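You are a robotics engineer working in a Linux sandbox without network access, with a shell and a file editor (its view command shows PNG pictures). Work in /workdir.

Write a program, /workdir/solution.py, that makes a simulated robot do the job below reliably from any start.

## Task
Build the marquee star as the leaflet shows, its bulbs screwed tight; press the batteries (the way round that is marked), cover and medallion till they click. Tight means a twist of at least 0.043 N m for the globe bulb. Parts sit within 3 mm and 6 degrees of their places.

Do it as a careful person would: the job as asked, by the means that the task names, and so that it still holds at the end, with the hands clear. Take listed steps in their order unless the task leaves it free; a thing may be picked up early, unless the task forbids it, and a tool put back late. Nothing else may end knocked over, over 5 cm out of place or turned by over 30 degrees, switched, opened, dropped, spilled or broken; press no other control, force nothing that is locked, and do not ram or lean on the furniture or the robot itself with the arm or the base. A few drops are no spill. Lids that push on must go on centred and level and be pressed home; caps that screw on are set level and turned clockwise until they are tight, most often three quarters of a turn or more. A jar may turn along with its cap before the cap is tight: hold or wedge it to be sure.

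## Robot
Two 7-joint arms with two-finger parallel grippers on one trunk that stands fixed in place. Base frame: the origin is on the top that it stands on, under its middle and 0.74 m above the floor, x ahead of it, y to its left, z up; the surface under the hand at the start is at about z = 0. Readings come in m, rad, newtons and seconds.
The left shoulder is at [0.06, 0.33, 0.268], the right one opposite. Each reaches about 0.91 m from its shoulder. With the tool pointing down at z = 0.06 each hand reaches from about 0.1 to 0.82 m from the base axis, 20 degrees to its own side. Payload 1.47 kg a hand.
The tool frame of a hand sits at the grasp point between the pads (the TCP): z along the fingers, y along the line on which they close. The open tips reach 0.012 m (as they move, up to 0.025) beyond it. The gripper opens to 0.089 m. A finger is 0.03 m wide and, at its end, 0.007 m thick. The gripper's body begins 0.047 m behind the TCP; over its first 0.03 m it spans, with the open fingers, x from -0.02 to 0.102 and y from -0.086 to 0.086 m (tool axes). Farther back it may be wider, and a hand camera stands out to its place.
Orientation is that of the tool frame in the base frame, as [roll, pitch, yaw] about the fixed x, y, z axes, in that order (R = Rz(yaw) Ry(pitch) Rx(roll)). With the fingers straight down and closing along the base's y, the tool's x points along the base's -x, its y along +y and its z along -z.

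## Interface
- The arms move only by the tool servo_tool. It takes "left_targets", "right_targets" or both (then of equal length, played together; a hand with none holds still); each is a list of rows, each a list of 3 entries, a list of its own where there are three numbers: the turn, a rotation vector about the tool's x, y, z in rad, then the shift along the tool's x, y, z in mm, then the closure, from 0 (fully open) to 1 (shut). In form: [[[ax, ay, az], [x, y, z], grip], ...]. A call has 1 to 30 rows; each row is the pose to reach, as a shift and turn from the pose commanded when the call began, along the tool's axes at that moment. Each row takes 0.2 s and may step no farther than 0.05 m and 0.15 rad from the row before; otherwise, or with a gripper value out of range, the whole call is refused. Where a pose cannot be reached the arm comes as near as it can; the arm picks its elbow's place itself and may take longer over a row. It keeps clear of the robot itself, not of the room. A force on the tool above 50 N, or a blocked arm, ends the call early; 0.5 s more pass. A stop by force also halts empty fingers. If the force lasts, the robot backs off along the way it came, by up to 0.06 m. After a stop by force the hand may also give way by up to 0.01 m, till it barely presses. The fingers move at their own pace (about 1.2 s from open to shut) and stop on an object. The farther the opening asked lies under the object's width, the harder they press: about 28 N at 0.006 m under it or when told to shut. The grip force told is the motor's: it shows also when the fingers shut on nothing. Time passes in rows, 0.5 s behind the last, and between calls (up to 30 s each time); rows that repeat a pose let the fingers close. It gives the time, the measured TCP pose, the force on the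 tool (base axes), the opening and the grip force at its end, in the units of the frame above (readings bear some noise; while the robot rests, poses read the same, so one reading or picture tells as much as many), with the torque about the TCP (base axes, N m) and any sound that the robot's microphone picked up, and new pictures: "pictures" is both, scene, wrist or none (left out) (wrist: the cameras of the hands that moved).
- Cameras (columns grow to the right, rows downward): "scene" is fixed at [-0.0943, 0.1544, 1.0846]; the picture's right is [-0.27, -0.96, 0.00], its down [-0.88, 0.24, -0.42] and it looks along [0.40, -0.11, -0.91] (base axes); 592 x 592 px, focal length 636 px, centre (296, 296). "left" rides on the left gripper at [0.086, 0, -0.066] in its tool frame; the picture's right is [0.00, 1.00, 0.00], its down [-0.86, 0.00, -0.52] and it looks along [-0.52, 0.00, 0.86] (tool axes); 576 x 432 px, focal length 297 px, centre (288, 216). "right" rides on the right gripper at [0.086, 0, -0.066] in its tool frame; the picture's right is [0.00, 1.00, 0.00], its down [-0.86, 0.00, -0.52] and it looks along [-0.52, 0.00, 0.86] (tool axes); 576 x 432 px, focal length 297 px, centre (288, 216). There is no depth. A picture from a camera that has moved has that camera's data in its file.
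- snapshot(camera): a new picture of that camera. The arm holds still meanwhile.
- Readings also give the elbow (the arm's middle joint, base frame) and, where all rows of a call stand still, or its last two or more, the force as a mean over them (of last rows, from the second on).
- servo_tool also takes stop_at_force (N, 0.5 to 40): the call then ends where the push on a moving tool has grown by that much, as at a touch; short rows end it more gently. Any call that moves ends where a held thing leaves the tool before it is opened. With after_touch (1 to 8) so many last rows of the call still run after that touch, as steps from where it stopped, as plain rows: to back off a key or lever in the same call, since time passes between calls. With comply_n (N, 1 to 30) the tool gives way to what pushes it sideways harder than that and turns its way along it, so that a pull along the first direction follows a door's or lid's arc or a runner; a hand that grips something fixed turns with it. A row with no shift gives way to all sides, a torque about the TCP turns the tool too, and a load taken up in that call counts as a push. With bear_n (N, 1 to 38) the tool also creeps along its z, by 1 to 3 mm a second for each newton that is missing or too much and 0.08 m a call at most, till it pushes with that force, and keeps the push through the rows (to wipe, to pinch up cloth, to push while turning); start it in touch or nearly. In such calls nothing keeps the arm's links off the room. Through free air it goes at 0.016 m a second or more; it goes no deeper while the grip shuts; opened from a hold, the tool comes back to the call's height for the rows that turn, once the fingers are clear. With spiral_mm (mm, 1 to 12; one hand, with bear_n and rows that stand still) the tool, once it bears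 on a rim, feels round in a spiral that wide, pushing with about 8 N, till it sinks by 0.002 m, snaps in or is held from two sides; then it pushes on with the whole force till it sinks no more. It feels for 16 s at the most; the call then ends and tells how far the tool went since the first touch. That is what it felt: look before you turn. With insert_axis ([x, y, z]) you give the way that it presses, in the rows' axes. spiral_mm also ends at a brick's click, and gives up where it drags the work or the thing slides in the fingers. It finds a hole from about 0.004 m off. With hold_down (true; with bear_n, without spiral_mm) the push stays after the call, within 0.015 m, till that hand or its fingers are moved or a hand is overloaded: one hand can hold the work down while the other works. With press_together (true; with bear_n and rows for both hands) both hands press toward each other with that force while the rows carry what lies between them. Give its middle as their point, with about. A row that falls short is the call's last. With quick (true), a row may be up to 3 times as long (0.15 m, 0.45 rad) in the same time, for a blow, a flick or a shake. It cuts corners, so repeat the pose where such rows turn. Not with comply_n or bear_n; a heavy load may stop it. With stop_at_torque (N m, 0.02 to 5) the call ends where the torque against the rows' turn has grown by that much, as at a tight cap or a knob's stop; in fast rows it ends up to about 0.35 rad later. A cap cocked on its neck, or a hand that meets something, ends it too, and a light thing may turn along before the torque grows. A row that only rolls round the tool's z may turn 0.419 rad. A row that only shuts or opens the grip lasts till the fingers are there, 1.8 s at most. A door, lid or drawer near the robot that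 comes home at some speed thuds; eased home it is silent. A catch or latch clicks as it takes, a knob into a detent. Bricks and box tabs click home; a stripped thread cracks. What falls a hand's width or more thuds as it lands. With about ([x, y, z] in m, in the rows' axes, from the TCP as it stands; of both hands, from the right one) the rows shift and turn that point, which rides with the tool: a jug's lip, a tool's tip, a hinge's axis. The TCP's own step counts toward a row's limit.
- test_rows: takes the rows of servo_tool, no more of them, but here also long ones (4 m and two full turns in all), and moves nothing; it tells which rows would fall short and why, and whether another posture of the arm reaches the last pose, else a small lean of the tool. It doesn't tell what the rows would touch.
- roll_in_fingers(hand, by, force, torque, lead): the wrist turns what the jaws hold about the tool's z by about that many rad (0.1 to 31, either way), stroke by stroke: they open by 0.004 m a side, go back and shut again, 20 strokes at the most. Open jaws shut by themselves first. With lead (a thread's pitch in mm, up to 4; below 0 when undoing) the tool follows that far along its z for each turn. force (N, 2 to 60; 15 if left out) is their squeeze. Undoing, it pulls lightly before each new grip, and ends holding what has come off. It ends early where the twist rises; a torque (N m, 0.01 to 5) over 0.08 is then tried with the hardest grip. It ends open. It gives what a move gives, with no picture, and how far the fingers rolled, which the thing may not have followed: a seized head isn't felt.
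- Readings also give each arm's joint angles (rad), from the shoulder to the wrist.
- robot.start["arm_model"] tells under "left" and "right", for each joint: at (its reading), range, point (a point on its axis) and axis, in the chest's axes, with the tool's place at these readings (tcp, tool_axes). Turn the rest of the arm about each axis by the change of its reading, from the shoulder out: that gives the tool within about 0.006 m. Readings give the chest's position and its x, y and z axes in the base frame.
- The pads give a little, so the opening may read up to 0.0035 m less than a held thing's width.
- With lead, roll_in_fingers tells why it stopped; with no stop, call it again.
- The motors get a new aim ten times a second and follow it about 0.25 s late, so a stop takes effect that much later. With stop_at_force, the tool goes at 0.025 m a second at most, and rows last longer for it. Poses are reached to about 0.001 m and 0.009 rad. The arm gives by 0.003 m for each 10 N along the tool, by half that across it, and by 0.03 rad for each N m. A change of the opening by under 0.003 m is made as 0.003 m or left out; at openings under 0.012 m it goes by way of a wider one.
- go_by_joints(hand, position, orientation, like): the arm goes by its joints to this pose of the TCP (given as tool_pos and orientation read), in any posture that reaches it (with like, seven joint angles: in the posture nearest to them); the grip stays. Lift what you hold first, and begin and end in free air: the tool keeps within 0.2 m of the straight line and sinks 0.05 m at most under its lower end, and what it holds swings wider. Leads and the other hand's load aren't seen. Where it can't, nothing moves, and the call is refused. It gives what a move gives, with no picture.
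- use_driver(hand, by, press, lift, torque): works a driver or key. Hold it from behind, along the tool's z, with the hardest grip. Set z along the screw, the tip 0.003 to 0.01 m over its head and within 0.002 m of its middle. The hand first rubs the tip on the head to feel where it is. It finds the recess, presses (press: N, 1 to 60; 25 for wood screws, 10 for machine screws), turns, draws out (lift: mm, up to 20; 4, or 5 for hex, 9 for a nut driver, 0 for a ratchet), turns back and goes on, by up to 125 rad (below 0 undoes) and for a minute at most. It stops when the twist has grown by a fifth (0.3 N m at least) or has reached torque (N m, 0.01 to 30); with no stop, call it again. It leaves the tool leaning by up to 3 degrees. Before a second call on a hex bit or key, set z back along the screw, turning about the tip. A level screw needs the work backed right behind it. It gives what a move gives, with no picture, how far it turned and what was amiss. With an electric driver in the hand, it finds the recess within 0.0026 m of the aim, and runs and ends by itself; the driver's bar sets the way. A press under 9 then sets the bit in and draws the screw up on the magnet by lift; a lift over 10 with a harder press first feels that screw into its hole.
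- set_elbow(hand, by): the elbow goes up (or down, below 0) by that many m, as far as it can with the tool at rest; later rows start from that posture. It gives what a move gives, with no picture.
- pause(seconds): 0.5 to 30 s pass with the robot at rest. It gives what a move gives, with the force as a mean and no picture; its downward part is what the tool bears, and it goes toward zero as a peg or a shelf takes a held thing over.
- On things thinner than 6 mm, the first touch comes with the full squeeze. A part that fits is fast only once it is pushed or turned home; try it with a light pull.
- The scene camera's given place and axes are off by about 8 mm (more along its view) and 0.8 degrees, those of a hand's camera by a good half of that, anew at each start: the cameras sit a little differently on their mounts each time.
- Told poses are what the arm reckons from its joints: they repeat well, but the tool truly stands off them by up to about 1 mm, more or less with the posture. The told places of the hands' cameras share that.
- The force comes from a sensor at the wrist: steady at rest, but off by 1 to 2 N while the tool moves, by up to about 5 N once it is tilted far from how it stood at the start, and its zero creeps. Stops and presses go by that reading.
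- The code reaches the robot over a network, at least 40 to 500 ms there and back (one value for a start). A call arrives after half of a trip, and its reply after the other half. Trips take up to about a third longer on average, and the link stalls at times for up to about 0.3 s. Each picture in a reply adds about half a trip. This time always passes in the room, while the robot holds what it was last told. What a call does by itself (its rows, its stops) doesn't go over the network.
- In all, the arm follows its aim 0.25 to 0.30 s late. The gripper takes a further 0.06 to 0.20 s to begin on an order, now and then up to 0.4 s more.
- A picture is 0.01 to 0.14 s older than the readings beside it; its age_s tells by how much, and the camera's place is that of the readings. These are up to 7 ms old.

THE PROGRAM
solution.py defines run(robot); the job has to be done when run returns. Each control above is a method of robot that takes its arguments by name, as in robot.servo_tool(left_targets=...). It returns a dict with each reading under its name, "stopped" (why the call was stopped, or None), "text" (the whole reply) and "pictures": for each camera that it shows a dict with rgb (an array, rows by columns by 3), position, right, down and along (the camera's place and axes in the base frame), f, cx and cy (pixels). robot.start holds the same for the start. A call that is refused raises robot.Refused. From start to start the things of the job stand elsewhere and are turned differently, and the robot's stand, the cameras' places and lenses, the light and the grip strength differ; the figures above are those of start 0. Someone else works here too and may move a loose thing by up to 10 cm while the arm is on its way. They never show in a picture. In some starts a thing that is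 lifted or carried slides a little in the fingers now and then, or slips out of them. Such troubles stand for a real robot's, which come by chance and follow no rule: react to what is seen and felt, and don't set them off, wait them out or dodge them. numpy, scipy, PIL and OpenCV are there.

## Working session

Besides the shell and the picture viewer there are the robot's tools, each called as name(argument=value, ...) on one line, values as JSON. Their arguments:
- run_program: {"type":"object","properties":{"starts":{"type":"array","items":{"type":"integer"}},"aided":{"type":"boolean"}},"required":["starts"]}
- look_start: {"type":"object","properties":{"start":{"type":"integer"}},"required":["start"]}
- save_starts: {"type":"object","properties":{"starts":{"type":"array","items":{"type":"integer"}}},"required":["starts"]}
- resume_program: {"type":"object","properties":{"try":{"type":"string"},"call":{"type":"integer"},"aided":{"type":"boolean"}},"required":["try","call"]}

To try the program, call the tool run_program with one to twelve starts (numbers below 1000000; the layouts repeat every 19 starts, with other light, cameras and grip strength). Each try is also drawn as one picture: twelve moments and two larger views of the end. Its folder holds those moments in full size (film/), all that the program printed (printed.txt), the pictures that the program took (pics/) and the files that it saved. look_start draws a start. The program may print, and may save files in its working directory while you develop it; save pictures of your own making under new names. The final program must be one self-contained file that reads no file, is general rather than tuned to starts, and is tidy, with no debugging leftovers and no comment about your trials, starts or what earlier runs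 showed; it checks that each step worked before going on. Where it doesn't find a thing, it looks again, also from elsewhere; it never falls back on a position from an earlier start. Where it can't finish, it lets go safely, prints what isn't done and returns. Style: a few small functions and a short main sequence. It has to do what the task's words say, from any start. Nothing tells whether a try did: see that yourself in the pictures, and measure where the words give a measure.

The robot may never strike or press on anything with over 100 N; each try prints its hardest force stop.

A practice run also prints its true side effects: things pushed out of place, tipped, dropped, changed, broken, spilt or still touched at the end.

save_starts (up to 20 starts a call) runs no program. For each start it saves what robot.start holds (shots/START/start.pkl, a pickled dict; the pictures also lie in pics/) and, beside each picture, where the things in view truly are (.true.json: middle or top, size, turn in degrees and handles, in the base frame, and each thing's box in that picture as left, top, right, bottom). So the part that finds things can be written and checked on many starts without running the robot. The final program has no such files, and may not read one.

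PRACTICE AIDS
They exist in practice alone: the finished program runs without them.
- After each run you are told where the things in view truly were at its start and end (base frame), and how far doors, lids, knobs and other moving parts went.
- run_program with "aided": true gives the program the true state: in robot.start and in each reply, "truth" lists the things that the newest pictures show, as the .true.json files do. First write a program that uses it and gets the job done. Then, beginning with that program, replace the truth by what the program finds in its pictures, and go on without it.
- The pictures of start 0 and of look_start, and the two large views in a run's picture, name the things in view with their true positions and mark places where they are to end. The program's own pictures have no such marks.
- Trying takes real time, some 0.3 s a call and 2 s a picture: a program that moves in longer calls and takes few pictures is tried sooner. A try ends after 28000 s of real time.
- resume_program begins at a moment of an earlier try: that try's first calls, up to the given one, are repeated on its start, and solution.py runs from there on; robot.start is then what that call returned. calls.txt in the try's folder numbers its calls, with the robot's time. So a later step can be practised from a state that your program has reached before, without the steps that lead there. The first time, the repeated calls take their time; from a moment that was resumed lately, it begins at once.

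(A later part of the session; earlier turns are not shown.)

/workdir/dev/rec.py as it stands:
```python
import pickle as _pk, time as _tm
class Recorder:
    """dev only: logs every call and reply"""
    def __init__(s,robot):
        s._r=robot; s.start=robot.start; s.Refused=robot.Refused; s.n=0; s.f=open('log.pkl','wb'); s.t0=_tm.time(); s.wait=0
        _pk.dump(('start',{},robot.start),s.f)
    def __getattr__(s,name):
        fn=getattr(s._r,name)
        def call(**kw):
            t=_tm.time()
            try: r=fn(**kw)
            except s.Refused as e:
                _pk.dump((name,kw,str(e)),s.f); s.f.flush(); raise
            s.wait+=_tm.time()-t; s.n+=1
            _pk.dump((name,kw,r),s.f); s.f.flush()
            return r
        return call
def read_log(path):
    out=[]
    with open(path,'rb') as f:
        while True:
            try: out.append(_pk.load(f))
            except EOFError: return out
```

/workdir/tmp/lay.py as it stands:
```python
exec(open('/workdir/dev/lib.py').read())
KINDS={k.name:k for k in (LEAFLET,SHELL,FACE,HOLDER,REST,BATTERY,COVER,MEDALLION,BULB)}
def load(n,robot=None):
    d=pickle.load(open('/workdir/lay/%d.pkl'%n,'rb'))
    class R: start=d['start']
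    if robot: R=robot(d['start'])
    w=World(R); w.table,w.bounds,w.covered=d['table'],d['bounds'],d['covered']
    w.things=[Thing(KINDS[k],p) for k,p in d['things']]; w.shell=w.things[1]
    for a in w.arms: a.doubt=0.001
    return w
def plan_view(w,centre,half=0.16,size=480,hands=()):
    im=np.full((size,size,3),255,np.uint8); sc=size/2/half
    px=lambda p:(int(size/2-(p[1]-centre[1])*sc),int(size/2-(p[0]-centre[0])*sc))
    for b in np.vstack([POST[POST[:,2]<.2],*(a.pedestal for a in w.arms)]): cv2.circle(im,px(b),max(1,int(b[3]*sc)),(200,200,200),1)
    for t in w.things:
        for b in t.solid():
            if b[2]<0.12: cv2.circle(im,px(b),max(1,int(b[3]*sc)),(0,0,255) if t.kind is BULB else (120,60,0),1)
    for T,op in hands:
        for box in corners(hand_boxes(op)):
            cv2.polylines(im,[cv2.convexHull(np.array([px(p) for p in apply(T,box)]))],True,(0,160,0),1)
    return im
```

```bash
cd /workdir && cat src/f_world.py; cat tmp/hb1.py
```

```text
# ---------------------------------------------------------------- finding things

NEEDED = ((FACE, 1), (HOLDER, 1), (REST, 1), (BATTERY, 2), (COVER, 1), (MEDALLION, 1), (BULB, 5))
SURVEY = ((0.54, 0.15, 1.6, 0.13), (0.47, 0.16, 1.7, 0.6), (0.42, 0.28, 2.3, 0.6), (0.18, 0.15, -1.3, 0.4))
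SECOND_LOOK = ((0.3, 0.08, -0.9, 0.0), (0.43, 0.1, 0.0, 0.3), (0.34, 0.26, 1.4, 0.45))


class World:
    """The arms and what is known to lie around them."""

    def __init__(self, robot):
        self.robot, self.arms = robot, [Arm(robot, "left"), Arm(robot, "right")]
        self.things, self.table, self.covered, self.shell = [], None, None, None
        self.bounds = np.array([[0, 0, -1, -0.29]])

    def other(self, arm):
        return self.arms[1 - self.arms.index(arm)]

    def clicked(self):
        return any(arm.clicked for arm in self.arms)

    def forget_barred(self):
        for arm in self.arms:
            arm.barred.clear()

    def all(self, kind):
        return [thing for thing in self.things if thing.kind is kind]

    def obstacles(self, arm, ignore=(), parked=False):
        """Spheres to keep clear of, each with a margin: the robot won't go close to itself."""
        other = self.other(arm)
        robot = np.vstack([POST, arm.pedestal, other.body(PARKED if parked else other.joints)])
        things = [spheres(thing.solid()) for thing in self.things if thing not in (arm.load, *ignore)]
        return np.vstack([spheres(robot, 0.02), *things])

    def on_table(self, step, centre=(0.4, 0), radius=1.0, margin=0.0):
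        points = grid(*(middle + np.arange(-radius, radius, step) for middle in centre[:2]), 0)
        return points[(points[:, :2] @ self.table[:, :2].T + self.table[:, 2]).max(1) < -margin]

    def places(self, kind, centre=(0.4, 0), radius=1.1):
        """Where a loose thing may have its origin: on the table, on flat things or in a seat."""
        points = self.on_table(kind.step, centre, radius, 0.05 if kind is LEAFLET else -0.02)
        if kind not in (LEAFLET, SHELL, HOLDER, REST, FACE):
            flat = [thing.solid() for thing in self.things if thing.kind in (HOLDER, REST)]
            flat += [Thing(FACE, self.shell.pose @ seat).solid() for seat in self.shell.seats(FACE)]
            for solid in flat:
                gaps, nearest = KDTree(solid[:, :2]).query(points[:, :2], distance_upper_bound=0.007)
                points[np.isfinite(gaps), 2] = solid[nearest[np.isfinite(gaps)], 2]
        points[:, 2] += kind.height
        if kind is BULB:
            points = np.vstack([points, *(spot(holder.pose @ STANDS) for holder in self.all(HOLDER))])
        if kind in SEATS:
            points = np.vstack([points, spot(self.shell.pose @ SEATS[kind])])
        return points[norm(points[:, :2] - centre[:2], axis=1) < radius]

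    def stance(self, globe):
        """The direction of the stem if a bulb with its globe there stands in the holder or in a socket."""
        seats = np.vstack([self.shell.pose @ SEATS[BULB], *(holder.pose @ STANDS for holder in self.all(HOLDER))])
        offsets = spot(seats) - globe
        for offset in offsets[(norm(offsets[:, :2], axis=1) < 0.014) & (abs(offsets[:, 2] + 0.001) < 0.007)]:
            return unit(np.append(offset[:2] * ramp(norm(offset[:2]), 0.0015, 0.003), -0.028))
        return None

    def taken(self, kind, but=None):
        """The origins of the known things of a kind, loose or mounted."""
        return np.array([(9, 9, 9), *(spot(thing.pose) for thing in self.all(kind) if thing is not but),
                         *(spot(self.shell.pose @ seat) for seat in self.shell.seats(kind))])

    def mask(self, view):
        trunks = [arm.body(arm.joints)[:len(arm.pedestal) + UPPER_ARM] for arm in self.arms]
        view.hide_spheres(np.vstack([POST, *trunks]) - (0, 0, 0, 0.002))
        for leaflet in self.all(LEAFLET):
            view.hide(leaflet.solid()[:, :3])
        return view

    def look(self, arm):
        """A new picture. What the hand holds is measured in it and then masked."""
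        view = View(self.robot.snapshot(camera=arm.name)["pictures"][arm.name], arm)
        if arm.load:
            measure_hold(arm, view)
            view.hide_spheres(arm.load.solid() + (0, 0, 0, 0.005))
        return self.mask(view)


def measure_hold(arm, view):
    """Finds how the load sits between the fingers now; it may have slid or swung since it was gripped."""
    arm.check_load()
    kind, pose = arm.load.kind, arm.pose @ arm.gripped
    shape, spread = GLOBE_ALONE if kind is BULB else kind, (0.002, 0.0004, 0.002, 0.006, 0.06, 0.04)
    pose, support = refine([view], shape, pose, spread, arm.pose)
    if support < 0.8:
        spread = np.array([0.003, 0.0005, 0.004, 0.03, 0.08, 0.08]) * ((1, 1, 1, 0, 0, 0) if kind is BULB else 1)
        starts = nudged(arm.pose @ arm.hold, arm.pose, np.random.default_rng(0).normal(size=(40, 6)) * spread)
        fits = [refine([view], shape, start, spread, arm.pose, (12, 8, 5, 3, 2, 2)) for start in starts]
        slid, better = max(fits, key=lambda fit: fit[1] - 20 * apart(pose, fit[0]))
        if better > support + 0.1:
            pose, support, arm.gripped = slid, better, inv(arm.pose) @ slid
    if support < 0.35:
        raise Setback(f"can't make out the {kind.name} in the fingers")
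    if kind is BULB:
        near = DIRECTIONS[DIRECTIONS @ pose[:3, 2] > 0.6]
        pose = find_stem([view], pose, near, -0.25 * norm(near - pose[:3, 2], axis=1))
    arm.load.pose, arm.hold = pose, inv(arm.pose) @ pose


def oriented(views, thing, pose):
    """Of the poses with that outline, the one whose marks show, or else the nearest to the thing's last one."""
    twins = pose @ thing.kind.twins
    scores = np.maximum(likeness(views, thing.marks, twins), 0.55) if thing.marks else 0
    return twins[np.argmax(scores - 0.01 * norm(rotvec(inv(thing.pose) @ twins), axis=1))]


def outline(world, views, thing, pose, doubt):
    """Fits the thing's edges near the pose; returns the pose and the share of the edges that agree."""
    kind = thing.kind
    if kind is BULB:
        pose, support = refine(views, GLOBE_ALONE, pose, (doubt, doubt, 0.001, 0, 0, 0), reaches=(10, 6, 3, 2))
        stem = world.stance(spot(pose))
        if stem is None:
            lying = DIRECTIONS[abs(DIRECTIONS[:, 2]) < 0.72]
            pose = find_stem(views, pose, lying, -0.1 * abs(lying[:, 2] + 0.39) - 0.06 * norm(lying - thing.pose[:3, 2], axis=1))
            stem = pose[:3, 2]
        return pointing(spot(pose), stem), support
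    spread = (doubt, doubt, 0.0007, 0.003, 0.003, 0.1 * (kind is not MEDALLION))
    fitted, support = refine(views, kind, pose, spread, reaches=(12, 8, 5, 3, 2, 2))
    if kind is COVER and spot(pose)[2] < 0.003 and open_ends(views, fitted) < -0.015:
        fitted, support = refine(views, kind, fitted @ turn(z=np.pi / 2), spread)
    return level(fitted, spot(pose)[2]), support


def recognise(world, thing, view):
    """Finds the thing in the view, where it was or up to 0.14 m from there; returns whether it did."""
    pose, support = outline(world, [view], thing, thing.pose, 0.004)
    if support < 0.6:
        found = search([view], thing.kind, world.places(thing.kind, spot(thing.pose), 0.14), 1, world.taken(thing.kind, thing))
        for guess in (guess for guess, score in found if score > 0.5):
            other, better = outline(world, [view], thing, oriented([view], thing, guess), 0.004)
            if better > max(support, 0.7 if norm(spot(other) - spot(thing.pose)) > 0.02 else 0):
                pose, support = other, better
    if support >= 0.55:
        thing.pose = pose
    return support >= 0.55


def locate(world, arm, thing):
    """Looks at the thing from where the hand is, then from higher up and other sides; returns the view."""
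    yaw = heading(arm.pose @ DOWN)
    for height, around_by in ((0.16, 0), (0.22, 2.1), (0.22, -2.1), (None, None)):
        view = world.look(arm)
        if recognise(world, thing, view):
            return view
        if height:
            vantage(world, arm, spot(thing.pose), height, yaw + around_by)
    raise Setback(f"the {thing.kind.name} is not where it was")


def inspect(world, thing):
    """Takes a close, slanting look at the thing with the nearer hand, or else with the other."""
    near, far = sorted(world.arms, key=lambda arm: abs(norm(spot(thing.pose) - arm.chain.shoulder) - 0.5))
    for arm in (near, far):
        with suppress(Setback):
            vantage(world, arm, spot(thing.pose), 0.08, heading(thing.pose))
            return locate(world, arm, thing)
    raise Setback(f"can't get a look at the {thing.kind.name}")


def look_around(world, stations):
    views = []
    for arm, side in zip(world.arms, (1, -1)):
        for x, y, yaw, lean in stations:
            pose = viewpoint((x, side * y, 0.5), side * yaw, lean)
            if travel(world, arm, pose, pose):
                views.append(world.look(arm))
    return views


def find_room(world, views):
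    """Finds the table, the leaflet on it and the wall behind the leaflet."""
    x, y = np.arange(-0.3, 1.1, 0.01), np.arange(-1, 1, 0.01)
    cells = grid(x, y, 0)
    green = share(views, "table", cells).reshape(len(y), len(x)) > 0.6
    labels = ndimage.label(ndimage.binary_opening(green, iterations=2))[0].ravel()
    top = cells[labels == np.bincount(labels)[1:].argmax() + 1]
    world.table, world.covered = ConvexHull(top[:, :2]).equations, cells[~green.ravel()]
    leaflet = search(views, LEAFLET, world.places(LEAFLET))[0][0]
    world.things = [Thing(LEAFLET, leaflet)]
    normals = (leaflet @ turn(z=np.linspace(-0.45, 0.45, 61)))[:, :3, 0]
    depths = top @ normals.T
    back = (depths > depths.max(0) - 0.02).sum(0).argmax()
    world.bounds = np.array([[0, 0, -2, -0.002], [*normals[back], depths[:, back].max() + 0.025]])
    for view in views:
        world.mask(view)


def find_shell(world, views):
    found = search(views, SHELL, world.places(SHELL))
    if not found or found[0][1] < 0.6:
        raise Setback("can't find the shell")
    world.shell = world.shell or Thing(SHELL, found[0][0])
    world.shell.pose = oriented(views, world.shell, found[0][0])
    world.things = [*world.all(LEAFLET), world.shell]


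def find_parts(world, views):
    """Finds what is still loose; returns whether all of it was found."""
    world.things, complete = [*world.all(LEAFLET), world.shell], True
    for kind, count in NEEDED:
        count -= len(world.shell.seats(kind))
        found = search(views, kind, world.places(kind), count, world.taken(kind)) if count else []
        things = [Thing(kind, pose) for pose, score in found[:count] if score > 0.72]
        for thing in things:
            thing.pose = oriented(views, thing, thing.pose)
            if kind.edges:
                thing.pose = outline(world, views, thing, thing.pose, 0.003)[0]
        world.things += things
        complete &= len(things) == count
    return complete


def calibrate(world, arm):
    """Finds how the arm's camera really sits, from views of the shell's rim with the wrist turned."""
    shell, views = world.shell, []
    first = np.arctan2(*(spot(shell.pose) - arm.chain.shoulder)[1::-1])
    for yaw, height in zip(first + np.array([0.7, 2.3, 3.9, 5.5]), (0.17, 0.11, 0.17, 0.11)):
        vantage(world, arm, spot(shell.pose @ shift(z=0.042)), height, yaw)
        views.append(world.look(arm))
    guess = settle(views, SHELL.probes, shell.pose, (0.008, 0.008, 0, 0, 0, 0.05))[0]

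    def placed(change):
        return guess @ frame((*change[6:8], 0), (0, 0, change[8]))

    change, support = fit_edges(
        views, SHELL, lambda change: [inv(view.told @ frame(change[:3], change[3:6])) @ placed(change) for view in views],
        (*[0.005] * 3, *[0.012] * 3, 0.006, 0.006, 0.05), (20, 14, 10, 7, 5, 3, 2, 2))
    if support < 0.7:
        raise Setback("the views of the shell don't agree")
    arm.mount, arm.doubt = frame(change[:3], change[3:6]), 0.001
    shell.pose = oriented(views, shell, placed(change))


def survey(world, stations):
    """Finds everything anew with the hands' cameras; the first time, also calibrates them."""
    views = look_around(world, stations)
    if world.table is None:
        find_room(world, views)
    find_shell(world, views)
    for arm in reversed(world.arms):
        if arm.doubt > 0.001:
            calibrate(world, arm)
    if not find_parts(world, views) and stations == SURVEY:
        find_parts(world, views + look_around(world, SECOND_LOOK))


exec(open('/workdir/dev/lib.py').read())
from types import SimpleNamespace as NS
D=pickle.load(open('tmp/hb.pkl','rb'))
def mk(o):
    a=NS(pose=o['pose'],width=o['width'],mount=o['mount'],doubt=0.001); return View(o['pic'],a)
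import os
if not os.path.exists('tmp/hb_ref.pkl'):
    refs=[]
    for o in D:
        v=mk(o); t=o['t']; best=None
        tl=np.radians(t['tilt'])
        for az in (around(12) if t['tilt']>3 else [0]):
            d=np.array([np.sin(tl)*np.cos(az),np.sin(tl)*np.sin(az),-np.cos(tl)])
            p=refine([v],GLOBE_ALONE,pointing(t['centre']-0.0105*d,d),(.002,.002,.002,0,0,0),reaches=(12,8,5,3,2))[0]
            p,s=refine([v],BULB,p,(.0005,.0005,.0005,.03,.03,0),p,(6,4,3,2)); s-=30*norm(spot(p)+0.0105*p[:3,2]-t['centre'])
            if best is None or s>best[0]: best=(s,p)
        refs.append(best[1])
    pickle.dump(refs,open('tmp/hb_ref.pkl','wb'))
refs=pickle.load(open('tmp/hb_ref.pkl','rb'))
def test(f,errs=(2,12)):
    for e in errs:
        rng=np.random.default_rng(1); res=[]; t0=time.process_time()
        for o,ref in zip(D,refs):
            a=rng.uniform(0,6.28); prior=ref@turn(*np.radians(e)*np.array([np.cos(a),np.sin(a)]))
            p=f(mk(o),prior); res.append(np.degrees(np.arccos(np.clip(p[:3,2]@ref[:3,2],-1,1))))
        res=np.array(res); print(e,'median %.1f p90 %.1f'%(np.median(res),np.percentile(res,90)),'>4:',(res>4).sum(),[(o['run'][-2:],o['c'],round(r)) for o,r in zip(D,res) if r>4],'%.0fs'%(time.process_time()-t0),flush=True)
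def old(view,pose):
    near = DIRECTIONS[DIRECTIONS @ pose[:3, 2] > 0.6]
    return find_stem([view], pose, near, -0.25 * norm(near - pose[:3, 2], axis=1))
def stem_edges(eye): return bulb_edges(eye)[1:]
STEM=replace(BULB,edges=stem_edges)
def new(view,pose):
    found=old(view,pose)
    fits=[refine([view],STEM,p,(0,0,0,.05,.05,0),p,(6,4,3,2)) for p in (pose,found)]
    return found if fits[1][1]>fits[0][1]+0.05 else refine([view], BULB, pose, (0.0005, 0.0005, 0.0005, 0.05, 0.05, 0), pose, (6, 4, 3, 2))[0]
if __name__=='__main__':
    test(globals()[sys.argv[1]])
```

```bash
cd /workdir && cat dev/hooks.py; cat tmp/dry.py; cat tmp/sub.py tmp/s.sh tmp/d.sh; ls runs | tail -20
```

```text
# dev only: logging
import os as _os, traceback as _tb
_src=open('/workdir/dev/lib.py').read()
exec(open('/workdir/dev/rec.py').read()); exec(_src[_src.index('np.set_print'):]); exec(open('/workdir/dev/replay.py').read())
_log=open('dev.txt','w'); _S={'truth':[],'n':0,'t':0,'pic':0}
def say(*a): print('%3d %4.0f'%(_S['n'],_S['t']),*a,file=_log,flush=True)
_print=print
class Rec2(Recorder):
    def __getattr__(s,name):
        f=Recorder.__getattr__(s,name)
        def call(**kw):
            try: r=f(**kw)
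            except s.Refused as e:
                x=''
                if name=='go_by_joints' and 'w' in _S:
                    w=_S['w']; a=w.arms[kw['hand']=='right']; q=np.linspace(a.joints,kw['like'],15); ob=w.obstacles(a); T=a.chain.forward(q)[0]; rb=ob[ob[:,4]>0]*(1,1,1,1,0); th=ob[ob[:,4]==0]; nb=np.array([[0,0,-1,1.]])
                    x='%s load %s room %.0f %.0f self %.0f %.0f q %s -> %s'%(a.name,bool(a.load),1e3*link_clearance(a,q,th,w.bounds).min(),1e3*hand_clearance(T,a.width,th,w.bounds).min(),1e3*link_clearance(a,q,rb,nb).min(),1e3*hand_clearance(T,a.width,rb,nb).min(),a.joints,np.array(kw['like']))
                say('REFUSED',name,x or str(e)[:300]); raise
            _S['n']=s.n; _S['t']=r.get('time',_S['t'])
            if name=='snapshot': _S['truth']=r.get('truth',[]); _S['pic']=s.n
            elif name=='test_rows':
                if 'short' in r['text']: say('SHORT',r['text'][:160])
            else:
                h=kw.get('hand') or ('left' if 'left_targets' in kw else 'right'); heard=[l for l in r['text'].split('\n') if l.startswith('heard')]
                if r['stopped'] or heard or 'bear_n' in kw and (kw['bear_n']>3 or r[h+'_wrist_torque'][2]>0.07):
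                    say('   ',h[0],{k:v for k,v in kw.items() if k.startswith(('stop','bear'))} or name,'z %.1f w %.1f'%(r[h+'_tool_pos'][2]*1000,r[h+'_gripper_width']*1000),'F',*r[h+'_wrist_force'],'Tz',r[h+'_wrist_torque'][2],'q7 %.2f'%r[h+'_joint angles'][6],(r['stopped'] or '').replace('stopped in ','')[:75],*heard)
            return r
        return call
def _wrap(name,after=None,before=None):
    f=globals()[name]
    def g(*a,**k):
        b=before(*a,**k) if before else None
        try: r=f(*a,**k)
        except Setback as e:
            if not getattr(e,'told',0): e.told=1; say('SETBACK in',name,':',e)
            raise
        if after: after(r,b,*a,**k)
        return r
    globals()[name]=g
_fe=fit_edges
def fit_edges(*a,**k):
    r=_fe(*a,**k); _S['sup']=r[1]; return r
def _pic(tag,view,kind,pose): cv2.imwrite('v%03d_%s.jpg'%(_S['pic'],tag),overlay(view,[(kind,pose)],2))
def _sup(view,kind,pose): return _fe([view],kind,lambda c:[inv(view.camera)@pose],[1],(2,))[1]
def _rec(r,b,w,th,v):
    _pic(th.kind.name,v,th.kind,th.pose); say('  see',th.kind.name,r,'sup %.2f'%_sup(v,th.kind,th.pose),show(th.pose),'moved %.1f'%(1000*apart(b,th.pose)),'err',fmt(err(_S['truth'],th.kind,th.pose)))
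_wrap('recognise',_rec,lambda w,th,v:th.pose)
def _mh(r,b,arm,v):
    k=arm.load.kind; _pic('held',v,k,arm.load.pose); d=nudge_of(b,arm.hold)
    say('  hold',k.name,'sup %.2f'%_sup(v,k,arm.load.pose),'change',d,'err',fmt(err(_S['truth'],k,arm.load.pose)))
def nudge_of(a,b): return np.r_[(spot(b)-spot(a))*1000,np.degrees(rotvec(b@inv(a)))]
_wrap('measure_hold',_mh,lambda arm,v:arm.hold)
_wrap('choose',lambda r,b,w,th,s:say('choose',th.kind.name,show(th.pose)[:3],r and (r[0].name,'tilt %.0f'%np.degrees(slant(r[1]))),'%.1fs'%(_tm.process_time()-b)),lambda *a:_tm.process_time())
_wrap('lower',lambda r,b,arm,pose:say('  lower: over seat %.1f'%(r*1000),'off',nudge_of(pose,arm.load.pose),'aim-pose',b),lambda arm,pose:nudge_of(arm.pose,arm.aim))
_wrap('find_room',None,lambda w,v:_S.update(w=w))
_wrap('close_on',lambda r,b,w,arm,th,g:say('  gripped' if r else '  NO GRIP','w %.1f'%(arm.width*1000)))
_wrap('calibrate',lambda r,b,w,arm:say('calibrated',arm.name,'%.2f'%_S['sup'],show(w.shell.pose)))
_wrap('find_parts',lambda r,b,w,v:say('parts',r,'; '.join(t.kind.name+' '+' '.join('%.0f'%x for x in spot(t.pose)*1000) for t in w.things)))
_wrap('travel',lambda r,b,w,a,p,k:r or say('NO TRAVEL',a.name,show(k),len(a.barred)))
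_wrap('mount',lambda r,b,w,p,s:say('MOUNTED',p.kind.name))
for _n in ('survey','clear_hands','shift_one','stand_bulb','inspect','put_away',*(f.__name__ for f in STEPS.values())):
    _wrap(_n,None,lambda *a,_n=_n:say('==',_n))
STEPS={k:globals()[f.__name__] for k,f in STEPS.items()}
_run=run
def run(robot):
    r=Rec2(robot)
    try: _run(r)
    except Exception: say('CRASH',_tb.format_exc()); _print('CRASH')
    say('END real %.0f cpu %.0f'%(_tm.time()-r.t0,_tm.process_time()))
ATTEMPTS=3
# kinematic dry run: planning only
exec(open('/workdir/tmp/lay.py').read())
import traceback
class Fake:
    class Refused(Exception): pass
    def __init__(s,start):
        s.start=start; s.state=dict(start); s.ch={n:Arm(s,n).chain for n in('left','right')}; s.n=0; s.width=None; s.turned=0; s.notes=[]
    def put(s,n,T,q,text=''):
        s.n+=1; s.state=dict(s.state); s.state[n+'_tool_pos']=list(spot(T)); s.state[n+'_orientation']=list(Rotation.from_matrix(T[:3,:3]).as_euler('xyz')); s.state[n+'_joint angles']=list(q); s.state['stopped']=None; s.state['text']=text
        return s.state
    def go_by_joints(s,hand,position,orientation,like): return s.put(hand,frame(position,Rotation.from_euler('xyz',orientation).as_rotvec()),like)
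    def test_rows(s,**kw): return {'text':'ok'}
    def servo_tool(s,**kw):
        n='left' if 'left_targets' in kw else 'right'; rows=kw[n+'_targets']
        T0=frame(s.state[n+'_tool_pos'],Rotation.from_euler('xyz',s.state[n+'_orientation']).as_rotvec()); q=np.array([s.state[n+'_joint angles']]); text=''
        T=T0@frame(np.array(rows[-1][1])/1000,rows[-1][0])
        if kw.get('bear_n')==3: s.turned+=rows[-1][0][2]; T=shift(z=-0.00036*rows[-1][0][2])@T
        q,ok=s.ch[n].solve(T[None],q)
        if not ok[0]: s.notes.append('IK?')
        st=s.put(n,T,q[0]); op=0.0887*(1-rows[-1][2]); st[n+'_gripper_width']=s.width if op<0.001 and s.width else op
        st[n+'_wrist_torque']=[0,0,0.2*(s.turned>19.6)]; st['heard']='snap' if kw.get('bear_n',0)>5 else ''
        return st
def wrap(name,before=None,after=None):
    f=globals()[name]
    def g(*a,**k):
        if before: before(*a,**k)
        r=f(*a,**k)
        if after: after(r,*a,**k)
        return r
    globals()[name]=g
World.look=lambda s,arm:None
def recognise(w,th,v): return True
def lower(arm,pose):
    arm.move(pose@inv(arm.hold)); arm.load.pose=arm.pose@arm.hold; return 0.0
def note(x): W.robot.notes.append(x)
def _co(w,arm,th,g): w.robot.width=th.kind.width; w.robot.turned=0
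wrap('close_on',_co,lambda r,w,arm,th,g:note('%s%s%.0f%s'%(th.kind.name[:2].upper(),arm.name[0],np.degrees(slant(g)),'*'*(_op[0]<th.kind.width+.012))))
_op=[0]; wrap('choose',None,lambda r,*a:_op.__setitem__(0,r[2]) if r else None)
def _rel(arm):
    note('>%.0f'%np.degrees(slant(arm.pose))); th=arm.load
    if th.kind is BULB and not standing(th) and th.pose[2,2]<0: th.pose=pointing(spot(th.pose)*(1,1,0)+(0,0,.0185),unit(np.append(unit(th.pose[:2,2]),-0.23)))
wrap('release',_rel)
_dt=detours
def detours(*a):
    note('DT'); yield from _dt(*a)
wrap('shift_one',lambda *a:note('SHIFT')); wrap('turn_back',lambda *a:note('.'))
def _nt(r,w,arm,pose,working):
    if r: return
    c,q=postures(w,arm,working[None]); q2,ok=arm.chain.solve(pose[None],q)
    x=''
    if np.isfinite(c[0]) and ok[0]:
        best=[0]
        x='%s->%s ends %s best %.1f'%(arm.joints,q2[0],way_clearance(w,arm,np.array([arm.joints,q2[0]]))*1000,best[0]*1000)
    note('NT(%s %s %s)'%(arm.name[0],(spot(pose)*1000).round(),x) if VERB else 'NT')
VERB='-v' in sys.argv
if VERB: sys.argv.remove('-v')
wrap('travel',None,_nt)
wrap('mount',None,lambda r,*a:note('|'))
def survey(w,st): pass
def jiggle(w,rng):
    for th in w.things[2:]:
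        if th.kind in (HOLDER,REST,BATTERY) or standing(th) or rng.random()<0.4: continue
        for _ in range(50):
            a=rng.uniform(0,6.28); P=shift(*rng.uniform(.03,.1)*np.array([np.cos(a),np.sin(a)]))@th.pose
            if th.kind is BULB: P=pointing(spot(P),apply(turn(z=rng.uniform(0,6.28)),P[None,:3,2])[0])
            S=Thing(th.kind,P).solid(); O=np.vstack([POST,*(a.pedestal for a in w.arms),*(o.solid() for o in w.things if o is not th)]); O=O[O[:,2]<0.11]
            if (cdist(S[:,:2],O[:,:2])-S[:,3:]-O[:,3]).min()>0.007 and (S[:,:2]@w.table[:,:2].T+w.table[:,2]).max()<-0.02: th.pose=P; break
for arg in sys.argv[1:]:
    n,_,seed=arg.partition(':'); t=time.process_time(); W=w=load(int(n),Fake)
    if seed: jiggle(w,np.random.default_rng(int(seed)))
    try:
        for arm in w.arms: arm.move(shift(z=max(0,0.36-spot(arm.pose)[2]))@arm.pose)
        for kind in still_to_do(w): STEPS[kind](w)
        res='OK'
    except Setback as e: res='FAIL %s %s'%(e,[(t.kind.name,show(t.pose).round().tolist()) for t in w.all(kind)]); pickle.dump(([(t.kind.name,t.pose) for t in w.things],w.shell.parts and [(k.name,p) for k,p in w.shell.parts]),open('/workdir/tmp/fail_%s.pkl'%arg.replace(':','_'),'wb'))
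    except Exception: res='CRASH '+traceback.format_exc()
    import re
    print(arg,res,'%.0fs'%(time.process_time()-t),w.robot.n,re.sub(r'(\. )+',lambda m:'.%d '%(len(m[0])//2),' '.join(w.robot.notes)+' '),flush=True)
def sub(f,a,b):
    f='/workdir/'+f
    s=open(f).read(); assert s.count(a)==1,(f,s.count(a),a); open(f,'w').write(s.replace(a,b))
def between_(f,a,b,new):
    f='/workdir/'+f
    s=open(f).read(); i=s.index(a); j=s.index(b,i) if b else len(s); open(f,'w').write(s[:i]+new+s[j:])
#!/bin/bash
# outline of a run: steps, setbacks
bash /workdir/tmp/d.sh $1 $2 $3 | grep -E "SETBACK|parts|MOUNTED|shift_one|put_away|NO GRIP|NO TRAVEL|CRASH|False sup" | sed -e 's/leaflet[^;]*; //' -e 's/battery rest[^;]*; //' | awk '{k=$3$4$5; if(k==p){c++}else{if(c)print "   x" c+1; c=0; print}; p=k}' | cut -c1-${4:-150}
#!/bin/bash
# compact log
sed -e 's/ row [0-9]* ([a-z]* hand): the \([a-z]*\) .*/ STOP \1/' -e "s/[{}']//g" -e 's/stop_at_//g' -e 's/  */ /g' -e 's/-0\. /0 /g' -e 's/ 0\. / 0 /g' -e 's/ True//' runs/$1/dev.txt | awk -v a=${2:-0} -v b=${3:-99999} '$1>=a && $1<=b' | cut -c1-150
015_start15
015_start3
015_start4
015_start5
015_start6
015_start7
016_start16
016_start17
016_start18
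016_start19
016_start20
016_start21
016_start23
016_start30
016_start31
016_start32
016_start33
016_start34
017_start31
018_start31
```

```bash
cd /workdir && cat tmp/sc.py; cat tmp/c.py; for r in 016_start19 016_start17; do echo $r; grep -n "fit_bulb\|MOUNTED bulb" runs/$r/dev.txt | head -12; done
```

```text
# screw history: run first last
import sys,numpy as np
from scipy.spatial.transform import Rotation as Ro
exec(open('/workdir/dev/rec.py').read())
L=read_log('/workdir/runs/%s/log.pkl'%sys.argv[1]); n=0; a,b=int(sys.argv[2]),int(sys.argv[3]); st=L[0][2]; tot=0; out=[]
for name,kw,r in L[1:]:
    if isinstance(r,str): continue
    n+=1
    if 'left_tool_pos' not in r: continue
    if a<=n<=b and name=='servo_tool':
        h='left' if 'left_targets' in kw else 'right'
        if kw.get('bear_n')==3:
            d=(Ro.from_euler('xyz',st[h+'_orientation']).inv()*Ro.from_euler('xyz',r[h+'_orientation'])).as_rotvec()[2]; tot+=d
            out.append('%d:%.1f z%.1f T%.2f%s'%(n,tot,r[h+'_tool_pos'][2]*1000,r[h+'_wrist_torque'][2],'S' if r['stopped'] else ''))
            if '-f' in sys.argv: out[-1]+=' F%s,%s,%s'%tuple(r[h+'_wrist_force'])
        elif kw[h+'_targets'][-1][2]==1 and st[h+'_gripper_width']>0.045: out.append('[w%.1f T%.2f]'%(r[h+'_gripper_width']*1000,r[h+'_wrist_torque'][2]))
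    st=r
print(' '.join(out))
import sys,numpy as np
exec(open('/workdir/dev/rec.py').read())
np.set_printoptions(precision=2,suppress=True,linewidth=200)
L=read_log('/workdir/runs/%s/log.pkl'%sys.argv[1]); n=0
a,b=int(sys.argv[2]),int(sys.argv[3])
for name,kw,r in L[1:]:
    if not isinstance(r,str): n+=1
    if a<=n<=b:
        if isinstance(r,str): print('REF',kw.get('hand'),np.round(kw.get('position',0),3),np.round(kw.get('like',0),2)); continue
        if name in('snapshot','test_rows'): continue
        h=kw.get('hand') or ('left' if 'left_targets' in kw else 'right'); t=kw.get(h+'_targets')
        std=('time','left_','right_','chest','right joints','left joints')
        print(n,h[0],name[:5],(len(t),np.r_[t[-1][0],t[-1][1],t[-1][2]].round(2).tolist()) if t else '',(np.array(r[h+'_tool_pos'])*1000).round().astype(int).tolist(),'w',r[h+'_gripper_width'],'q',np.round(r[h+'_joint angles'],2).tolist(),*[l[:200] for l in r['text'].split('\n') if not l.startswith(std)])
016_start19
94:234  365 == fit_bulb
121:340  544 MOUNTED bulb
122:342  547 == fit_bulb
151:476  771 MOUNTED bulb
152:478  775 == fit_bulb
221:669 1116 MOUNTED bulb
222:671 1118 == fit_bulb
248:769 1297 MOUNTED bulb
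249:771 1300 == fit_bulb
316:924 1688 MOUNTED bulb
016_start17
75:188  303 == fit_bulb
101:294  478 MOUNTED bulb
102:296  481 == fit_bulb
131:408  657 MOUNTED bulb
132:410  660 == fit_bulb
161:525  860 MOUNTED bulb
162:527  864 == fit_bulb
193:646 1047 MOUNTED bulb
194:648 1050 == fit_bulb
219:756 1227 MOUNTED bulb
```

```bash
cd /workdir && for r in 16 17 18 19 20 21 23 30 31 32 33; do echo "--- $r"; awk '/== fit_medallion/{f=1} f' runs/016_start$r/dev.txt | grep -E "lower|heard|bear_n|MOUNTED|SETBACK" | sed -e 's/ row [0-9]* ([a-z]* hand): the \([a-z]*\) .*/ STOP \1/' -e "s/[{}']//g" -e 's/stop_at_//g' -e 's/  */ /g' | cut -c1-110 | head -9; done
```

```text
--- 16
949 1664 lower: over seat -6.7 off [-0.3 0.3 -6.7 0.1 0.4 -0.3] aim-pose [-0.1 -0.1 0. -0. 0.2 -0.3]
952 1668 lower: over seat 3.0 off [-0.2 -0.1 3. -0.1 0.1 0.2] aim-pose [ 0. 0. 0. -0. 0. 0.]
961 1681 l bear_n: 10 z 89.7 w 0.0 F -2.0 0.6 9.3 Tz 0.0 q7 -1.98 
962 1684 l bear_n: 16 z 89.5 w 0.0 F -4.6 -0.1 15.8 Tz 0.04 q7 -1.98 
963 1686 l bear_n: 22 z 89.2 w 0.0 F -5.5 1.7 21.0 Tz -0.01 q7 -1.98 
964 1689 l bear_n: 28 z 88.6 w 0.0 F -7.1 0.4 25.8 Tz 0.04 q7 -1.98 
965 1692 l bear_n: 34 z 88.2 w 0.0 F -12.1 1.4 36.2 Tz -0.01 q7 -1.98 
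966 1693 SETBACK in fit_medallion : the medallion did not click
1078 1830 SETBACK in fit_medallion : cant get a grip on the medallion
--- 17
779 1260 lower: over seat 2.5 off [ 0.3 0.2 2.5 -0.1 -0.1 -0.3] aim-pose [ 0.3 0. 0.3 0. 0.1 -0.2]
788 1274 r bear_n: 10 z 81.4 w 0.0 F -1.8 -3.2 10.5 Tz -0.02 q7 -2.39 
789 1277 r bear_n: 16 z 81.3 w 0.0 F -2.2 -3.9 16.0 Tz -0.03 q7 -2.39 
790 1279 r bear_n: 22 z 80.6 w 0.0 F -4.0 -6.9 21.3 Tz -0.02 q7 -2.39 heard: snap
790 1279 MOUNTED medallion
--- 18
1049 1594 lower: over seat -6.9 off [-0.3 -0.5 -6.9 -0.1 -0. -0.3] aim-pose [-0. -0.1 0.3 -0.2 -0. -0.2]
1052 1598 lower: over seat 4.5 off [ 0.5 0.2 4.5 -0.1 0. 0.2] aim-pose [ 0. 0. 0. -0. 0. 0.]
1055 1602 lower: over seat 3.2 off [ 0.3 0.5 3.2 -0.1 -0. 0.2] aim-pose [ 0. 0. 0. -0. 0. -0.]
1064 1615 r bear_n: 10 z 82.5 w 0.0 F -1.7 -2.1 9.7 Tz 0.03 q7 2.50 
1065 1618 r bear_n: 16 z 82.3 w 0.0 F -2.6 -4.3 16.0 Tz 0.03 q7 2.50 
1066 1620 r bear_n: 22 z 81.5 w 0.0 F -3.1 -5.8 20.6 Tz 0.03 q7 2.50 heard: snap
1066 1620 MOUNTED medallion
--- 19
951 1731 lower: over seat -6.6 off [ 0.2 -0.3 -6.6 -0.2 0.3 0. ] aim-pose [ 0.2 -0. 0.2 -0.1 0.3 -0. ]
954 1736 lower: over seat 4.1 off [-0. 1. 4.1 -0.2 0.3 0.1] aim-pose [ 0. 0. 0. -0. -0. 0.]
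957 1740 lower: over seat 3.9 off [ 0.6 0.1 3.9 0.2 -0.3 0. ] aim-pose [ 0. 0. 0. -0. -0. 0.]
960 1745 lower: over seat 3.0 off [ 0.1 0.8 3. -0.3 -0.2 -0.4] aim-pose [ 0. 0. 0. -0. 0. 0.]
969 1760 r bear_n: 10 z 81.3 w 0.0 F -2.3 -2.6 10.7 Tz -0.03 q7 -1.87 
970 1763 r bear_n: 16 z 80.1 w 0.0 F -3.0 -3.7 15.4 Tz -0.02 q7 -1.87 heard: snap
970 1763 MOUNTED medallion
--- 20
792 1440 lower: over seat -6.9 off [ 0.1 0.2 -6.9 -0.2 -0.2 -0.2] aim-pose [-0. 0.5 -0. -0. -0.2 0.2]
795 1444 lower: over seat 4.6 off [ 0.7 -0.2 4.6 0.2 -0.2 0.2] aim-pose [ 0. 0. 0. 0. 0. -0.]
798 1449 lower: over seat 2.6 off [ 0.3 -0.8 2.6 0.1 0.2 0.2] aim-pose [0. 0. 0. 0. 0. 0.]
807 1463 r bear_n: 10 z 80.3 w 0.0 F -1.4 -2.6 9.3 Tz 0.05 q7 -2.32 heard: snap
807 1463 MOUNTED medallion
--- 21
832 1433 lower: over seat 2.7 off [ 0.2 0.3 2.7 -0.1 0.4 -0.3] aim-pose [ 0.1 0. 0.1 -0. 0.3 -0.2]
842 1447 l bear_n: 10 z 81.3 w 0.0 F -4.7 0.2 10.9 Tz 0.03 q7 -2.49 
843 1449 l bear_n: 16 z 81.2 w 0.0 F -4.2 1.6 15.2 Tz 0.03 q7 -2.48 
844 1452 l bear_n: 22 z 80.0 w 0.0 F -8.1 3.0 23.7 Tz 0.03 q7 -2.49 heard: snap
844 1452 MOUNTED medallion
--- 23
998 2043 lower: over seat 2.2 off [ 0.1 -0.1 2.2 -0.3 0.1 0. ] aim-pose [ 0. 0.2 -0.1 -0.1 0.1 -0.1]
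1008 2058 r bear_n: 10 z 80.8 w 0.0 F -1.9 -4.6 9.7 Tz -0.01 q7 1.91 
1009 2061 r bear_n: 16 z 80.7 w 0.0 F -2.4 -5.4 15.9 Tz 0.0 q7 1.91 
1010 2064 r bear_n: 22 z 80.1 w 0.0 F -2.1 -7.6 21.6 Tz 0.01 q7 1.92 heard: snap
1010 2064 MOUNTED medallion
--- 30
887 1548 lower: over seat 2.5 off [ 0.2 0.1 2.5 0. -0.2 -0.1] aim-pose [ 0. 0.2 -0.4 0. -0.2 0.1]
897 1562 l bear_n: 10 z 81.7 w 0.0 F -2.2 0.4 10.0 Tz 0.0 q7 -2.39 
898 1565 l bear_n: 16 z 81.4 w 0.0 F -5.5 1.8 18.0 Tz 0.0 q7 -2.39 
899 1568 l bear_n: 22 z 80.7 w 0.0 F -4.2 0.5 21.6 Tz 0.01 q7 -2.39 heard: snap
899 1568 MOUNTED medallion
--- 31
883 1426 lower: over seat -7.5 off [ 0.1 0.1 -7.5 -0. 0. -0.2] aim-pose [ 0.1 -0.1 -0.4 0.1 -0.1 -0.1]
886 1431 lower: over seat 2.5 off [-0.1 0.1 2.5 -0. 0. -0.2] aim-pose [0. 0. 0. 0. 0. 0.]
895 1443 l bear_n: 10 z 90.0 w 0.0 F -4.3 1.1 11.7 Tz 0.04 q7 -0.02 
896 1446 l bear_n: 16 z 89.9 w 0.0 F -2.5 1.8 12.9 Tz 0.04 q7 -0.02 
897 1448 l bear_n: 22 z 89.7 w 0.0 F -6.6 4.4 23.0 Tz 0.03 q7 -0.02 
898 1451 l bear_n: 28 z 89.6 w 0.0 F -7.8 3.6 26.9 Tz 0.05 q7 -0.01 
899 1453 l bear_n: 34 z 89.4 w 0.0 F -7.8 6.0 33.1 Tz 0.03 q7 -0.01 
900 1455 SETBACK in fit_medallion : the medallion did not click
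1036 1609 SETBACK in fit_medallion : cant get a grip on the medallion
--- 32
845 1596 lower: over seat -6.9 off [ 0.1 0.5 -6.9 0.4 0.3 0.1] aim-pose [ 0.6 -0.2 -0.3 0.2 0.1 -0. ]
848 1602 lower: over seat 2.0 off [-0.8 -0. 2. -0.2 0. 0.1] aim-pose [ 0. 0. 0. 0. -0. -0.]
858 1620 r bear_n: 10 z 80.9 w 0.0 F -0.8 -2.2 9.9 Tz 0.0 q7 -2.34 
859 1622 r bear_n: 16 z 80.8 w 0.0 F -2.0 -5.2 15.2 Tz 0.01 q7 -2.34 
860 1625 r bear_n: 22 z 79.9 w 0.0 F -2.7 -6.6 20.8 Tz 0.01 q7 -2.34 heard: snap
860 1625 MOUNTED medallion
--- 33
1045 2074 lower: over seat 3.3 off [ 0.2 0.1 3.3 0.4 -0.1 -0.3] aim-pose [-0.5 0.3 0.1 0.2 -0.1 -0.2]
1054 2088 l bear_n: 10 z 81.6 w 0.0 F -1.9 3.2 8.7 Tz -0.01 q7 0.50 
1055 2091 l bear_n: 16 z 81.4 w 0.0 F -4.5 1.8 15.2 Tz 0.01 q7 0.50 
1056 2094 l bear_n: 22 z 80.4 w 0.0 F -7.8 3.1 23.0 Tz 0.01 q7 0.50 heard: snap
1056 2094 MOUNTED medallion
```

```bash
cd /workdir && for r in 17 18 19 20 21 23 30 33; do echo "--- $r"; awk '/== fit_medallion/{f=1} f' runs/016_start$r/dev.txt | grep -B1 -E "lower:" | grep -v "^--" | sed -e 's/ row [0-9]* ([a-z]* hand): the \([a-z]*\) .*/ STOP \1/' -e "s/[{}']//g" -e 's/stop_at_//g' -e 's/  */ /g' -e 's/aim-pose.*//' | cut -c1-130 | head -8; done; python tmp/sc.py 016_start19 234 1000 | cut -c1-6000
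```

```text
--- 17
779 1260 r force: 3 z 77.6 w 41.5 F 0.1 0.0 -0.7 Tz -0.02 q7 -2.38 STOP force
779 1260 lower: over seat 2.5 off [ 0.3 0.2 2.5 -0.1 -0.1 -0.3] 
--- 18
1047 1586 see shell True sup 0.75 [358.7 126.8 0. 0. 0. -8.4] moved 0.3 err 2/0/-0
1049 1594 lower: over seat -6.9 off [-0.3 -0.5 -6.9 -0.1 -0. -0.3] 
1052 1598 r force: 3 z 79.6 w 41.6 F -0.7 0.2 0.1 Tz 0.02 q7 2.50 STOP force
1052 1598 lower: over seat 4.5 off [ 0.5 0.2 4.5 -0.1 0. 0.2] 
1055 1602 r force: 3 z 78.3 w 41.6 F -0.3 0.3 0.3 Tz 0.03 q7 2.51 STOP force
1055 1602 lower: over seat 3.2 off [ 0.3 0.5 3.2 -0.1 -0. 0.2] 
--- 19
949 1725 see shell True sup 0.68 [332.6 172.5 0. 0. 0. -3.3] moved 0.3 err 1/-0/-0
951 1731 lower: over seat -6.6 off [ 0.2 -0.3 -6.6 -0.2 0.3 0. ] 
954 1736 r force: 3 z 78.8 w 41.6 F -0.2 0.4 -1.4 Tz -0.01 q7 -1.89 STOP force
954 1736 lower: over seat 4.1 off [-0. 1. 4.1 -0.2 0.3 0.1] 
957 1740 r force: 3 z 78.7 w 41.6 F 0.0 0.6 -1.5 Tz -0.02 q7 -1.87 STOP force
957 1740 lower: over seat 3.9 off [ 0.6 0.1 3.9 0.2 -0.3 0. ] 
960 1745 r force: 3 z 77.8 w 41.6 F -0.2 0.6 -1.5 Tz -0.02 q7 -1.87 STOP force
960 1745 lower: over seat 3.0 off [ 0.1 0.8 3. -0.3 -0.2 -0.4] 
--- 20
790 1434 see shell True sup 0.71 [ 282.5 -148.5 0. 0. 0. -7.1] moved 0.3 err 1/0/-0
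792 1440 lower: over seat -6.9 off [ 0.1 0.2 -6.9 -0.2 -0.2 -0.2] 
795 1444 r force: 3 z 79.6 w 41.6 F -0.6 -0.1 -0.5 Tz 0.03 q7 -2.34 STOP force
795 1444 lower: over seat 4.6 off [ 0.7 -0.2 4.6 0.2 -0.2 0.2] 
798 1449 r force: 3 z 77.6 w 41.6 F -0.9 -0.4 -0.7 Tz 0.04 q7 -2.34 STOP force
798 1449 lower: over seat 2.6 off [ 0.3 -0.8 2.6 0.1 0.2 0.2] 
--- 21
832 1433 l force: 3 z 77.7 w 41.6 F -0.7 1.1 0.0 Tz 0.03 q7 -2.50 STOP force
832 1433 lower: over seat 2.7 off [ 0.2 0.3 2.7 -0.1 0.4 -0.3] 
--- 23
998 2043 r force: 3 z 77.1 w 41.4 F -1.0 -1.3 -1.0 Tz -0.01 q7 1.93 STOP force
998 2043 lower: over seat 2.2 off [ 0.1 -0.1 2.2 -0.3 0.1 0. ] 
--- 30
887 1548 l force: 3 z 76.8 w 41.7 F -0.7 -1.0 0.3 Tz 0.0 q7 -2.39 STOP force
887 1548 lower: over seat 2.5 off [ 0.2 0.1 2.5 0. -0.2 -0.1] 
--- 33
1045 2074 l force: 3 z 77.8 w 41.9 F 0.7 1.8 -0.8 Tz 0.0 q7 0.52 STOP force
1045 2074 lower: over seat 3.3 off [ 0.2 0.1 3.3 0.4 -0.1 -0.3] 
[w39.2 T-0.06] [w38.4 T0.00] 283:0.6 z82.5 T-0.01 [w39.2 T-0.01] 288:3.2 z80.9 T0.00 [w39.2 T0.00] 293:5.9 z80.3 T0.00 294:6.2 z80.2 T0.00 [w39.6 T0.00] 299:8.8 z78.4 T0.00 [w39.6 T-0.02] 304:11.5 z76.5 T-0.01 305:11.8 z76.4 T0.00 [w39.6 T-0.01] 310:14.4 z75.9 T0.00 [w39.6 T-0.01] 315:17.0 z74.9 T0.01 316:17.1 z74.8 T0.00 317:17.2 z74.8 T-0.01 [w39.6 T-0.02] 322:17.4 z75.0 T0.00 323:17.5 z74.9 T0.00 324:17.7 z74.9 T0.00 325:17.8 z74.8 T-0.01 326:17.9 z74.7 T-0.01 327:18.1 z74.7 T0.00 328:18.2 z74.6 T0.00 329:18.4 z74.6 T0.00 330:18.5 z74.5 T0.00 331:18.7 z74.4 T-0.01 332:18.8 z74.4 T-0.01 333:18.9 z74.3 T0.02 334:19.1 z74.3 T0.05 335:19.1 z74.2 T0.04 336:19.1 z74.2 T0.05 337:19.2 z74.2 T0.06 338:19.2 z74.2 T0.07 339:19.3 z74.2 T0.07 340:19.3 z74.2 T0.17 [w39.2 T-0.05] [w39.6 T0.00] 402:22.0 z82.5 T0.00 [w39.6 T-0.03] 407:24.6 z80.1 T0.00 [w39.6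 T0.00] 412:27.3 z77.3 T-0.03 413:27.6 z77.2 T-0.01 [w39.6 T-0.01] 418:30.2 z76.2 T-0.01 [w39.6 T-0.02] 423:32.9 z73.9 T0.00 424:33.2 z73.8 T-0.01 [w39.6 T-0.03] 429:35.8 z72.7 T-0.01 [w39.6 T-0.02] 434:36.2 z73.6 T-0.01 435:36.4 z73.6 T-0.02 436:36.5 z73.5 T-0.01 437:36.7 z73.4 T0.00 438:36.8 z73.4 T-0.01 439:36.9 z73.3 T-0.01 440:37.1 z73.3 T-0.01 441:37.2 z73.3 T-0.01 442:37.4 z73.2 T-0.01 443:37.5 z73.2 T0.00 444:37.6 z73.1 T-0.01 445:37.8 z73.1 T0.00 446:37.9 z73.0 T0.00 447:38.1 z73.0 T-0.01 448:38.2 z72.9 T-0.01 449:38.3 z72.8 T0.00 450:38.5 z72.8 T0.00 [w39.2 T-0.02] 455:38.6 z72.1 T-0.02 456:38.8 z72.0 T0.00 457:38.9 z72.0 T-0.01 458:39.0 z71.9 T0.00 459:39.2 z71.9 T-0.01 460:39.3 z71.8 T0.00 461:39.5 z71.7 T-0.03 462:39.6 z71.7 T-0.02 463:39.7 z71.6 T-0.01 464:39.9 z71.5 T-0.02 465:40.0 z71.5 T-0.01 466:40.2 z71.4 T-0.01 467:40.3 z71.4 T-0.02 468:40.4 z71.3 T0.01 469:40.6 z71.3 T0.02 470:40.6 z71.2 T0.04 471:40.7 z71.2 T0.06 472:40.7 z71.2 T0.06 473:40.7 z71.2 T0.06 474:40.8 z71.2 T0.06 475:40.8 z71.2 T0.07 476:40.9 z71.3 T0.40 [w40.0 T-0.02] [w39.6 T-0.02] 612:41.1 z82.5 T0.01 [w39.6 T-0.01] 617:43.8 z80.0 T0.00 [w39.6 T-0.02] 622:46.5 z78.8 T-0.01 623:46.7 z78.7 T-0.01 [w39.6 T-0.02] 628:49.4 z76.1 T-0.01 [w39.2 T-0.02] 633:52.1 z75.4 T-0.01 634:52.3 z75.3 T-0.01 [w39.2 T-0.03] 639:55.0 z74.3 T0.00 [w38.4 T0.00] 644:57.7 z73.3 T0.00 645:57.8 z73.2 T-0.01 [w39.2 T-0.02] 650:57.9 z73.8 T-0.02 651:58.1 z73.7 T0.00 652:58.2 z73.7 T0.00 653:58.4 z73.6 T-0.01 654:58.5 z73.6 T-0.01 655:58.6 z73.5 T-0.01 656:58.8 z73.4 T-0.02 657:58.9 z73.4 T-0.01 658:59.1 z73.2 T-0.01 659:59.2 z73.2 T0.00 660:59.3 z73.1 T0.02 661:59.4 z73.1 T0.03 662:59.4 z73.1 T0.02 663:59.5 z73.1 T0.04 664:59.5 z73.0 T0.05 665:59.5 z73.0 T0.07 666:59.6 z73.0 T0.06 667:59.6 z73.0 T0.07 668:59.7 z73.0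 T0.07 669:59.7 z73.0 T0.28 [w39.2 T-0.06] [w39.6 T-0.02] 720:62.3 z81.3 T0.00 721:63.3 z80.9 T0.00 [w39.6 T-0.02] 726:65.8 z80.6 T-0.01 [w39.6 T-0.03] 731:68.5 z77.3 T0.00 732:68.8 z77.4 T0.00 [w39.2 T-0.01] 737:71.4 z74.0 T-0.03 [w39.2 T-0.03] 742:74.1 z71.9 T-0.02 [w38.0 T-0.02] 747:76.6 z69.6 T-0.01 748:76.8 z69.6 T0.00 749:76.9 z69.5 T-0.01 [w39.2 T-0.03] 754:77.0 z66.9 T-0.02 755:77.2 z66.8 T-0.01 756:77.3 z66.8 T-0.03 757:77.5 z66.7 T-0.02 758:77.6 z66.5 T-0.01 759:77.7 z66.5 T-0.01 760:77.9 z66.4 T-0.02 761:78.0 z66.4 T-0.01 762:78.2 z66.3 T0.00 763:78.3 z66.3 T0.04 764:78.3 z66.2 T0.05 765:78.4 z66.2 T0.05 766:78.4 z66.3 T0.06 767:78.5 z66.3 T0.05 768:78.5 z66.3 T0.06 769:78.5 z66.3 T0.38 [w38.4 T-0.02] [w38.4 T-0.04] [w39.6 T-0.03] 885:79.1 z82.5 T-0.02 [w39.6 T-0.02] 890:81.6 z81.7 T-0.02 [w39.6 T-0.03] 895:84.3 z78.3 T-0.01 896:84.7 z78.1 T-0.02 [w39.6 T-0.02] 901:87.3 z73.7 T-0.01 [w39.2 T-0.03] 907:90.0 z72.4 T-0.02 908:90.3 z72.2 T-0.01 [w39.2 T-0.02] 913:92.9 z67.5 T-0.01 [w38.0 T-0.02] 918:93.2 z66.3 T-0.04S 919:93.3 z66.2 T-0.01 920:93.4 z66.2 T-0.02 921:93.6 z66.1 T0.02 922:93.6 z66.1 T0.03 923:93.7 z66.1 T0.03 924:93.7 z66.1 T0.08 [w41.6 T-0.03] [w0.0 T-0.03]
```

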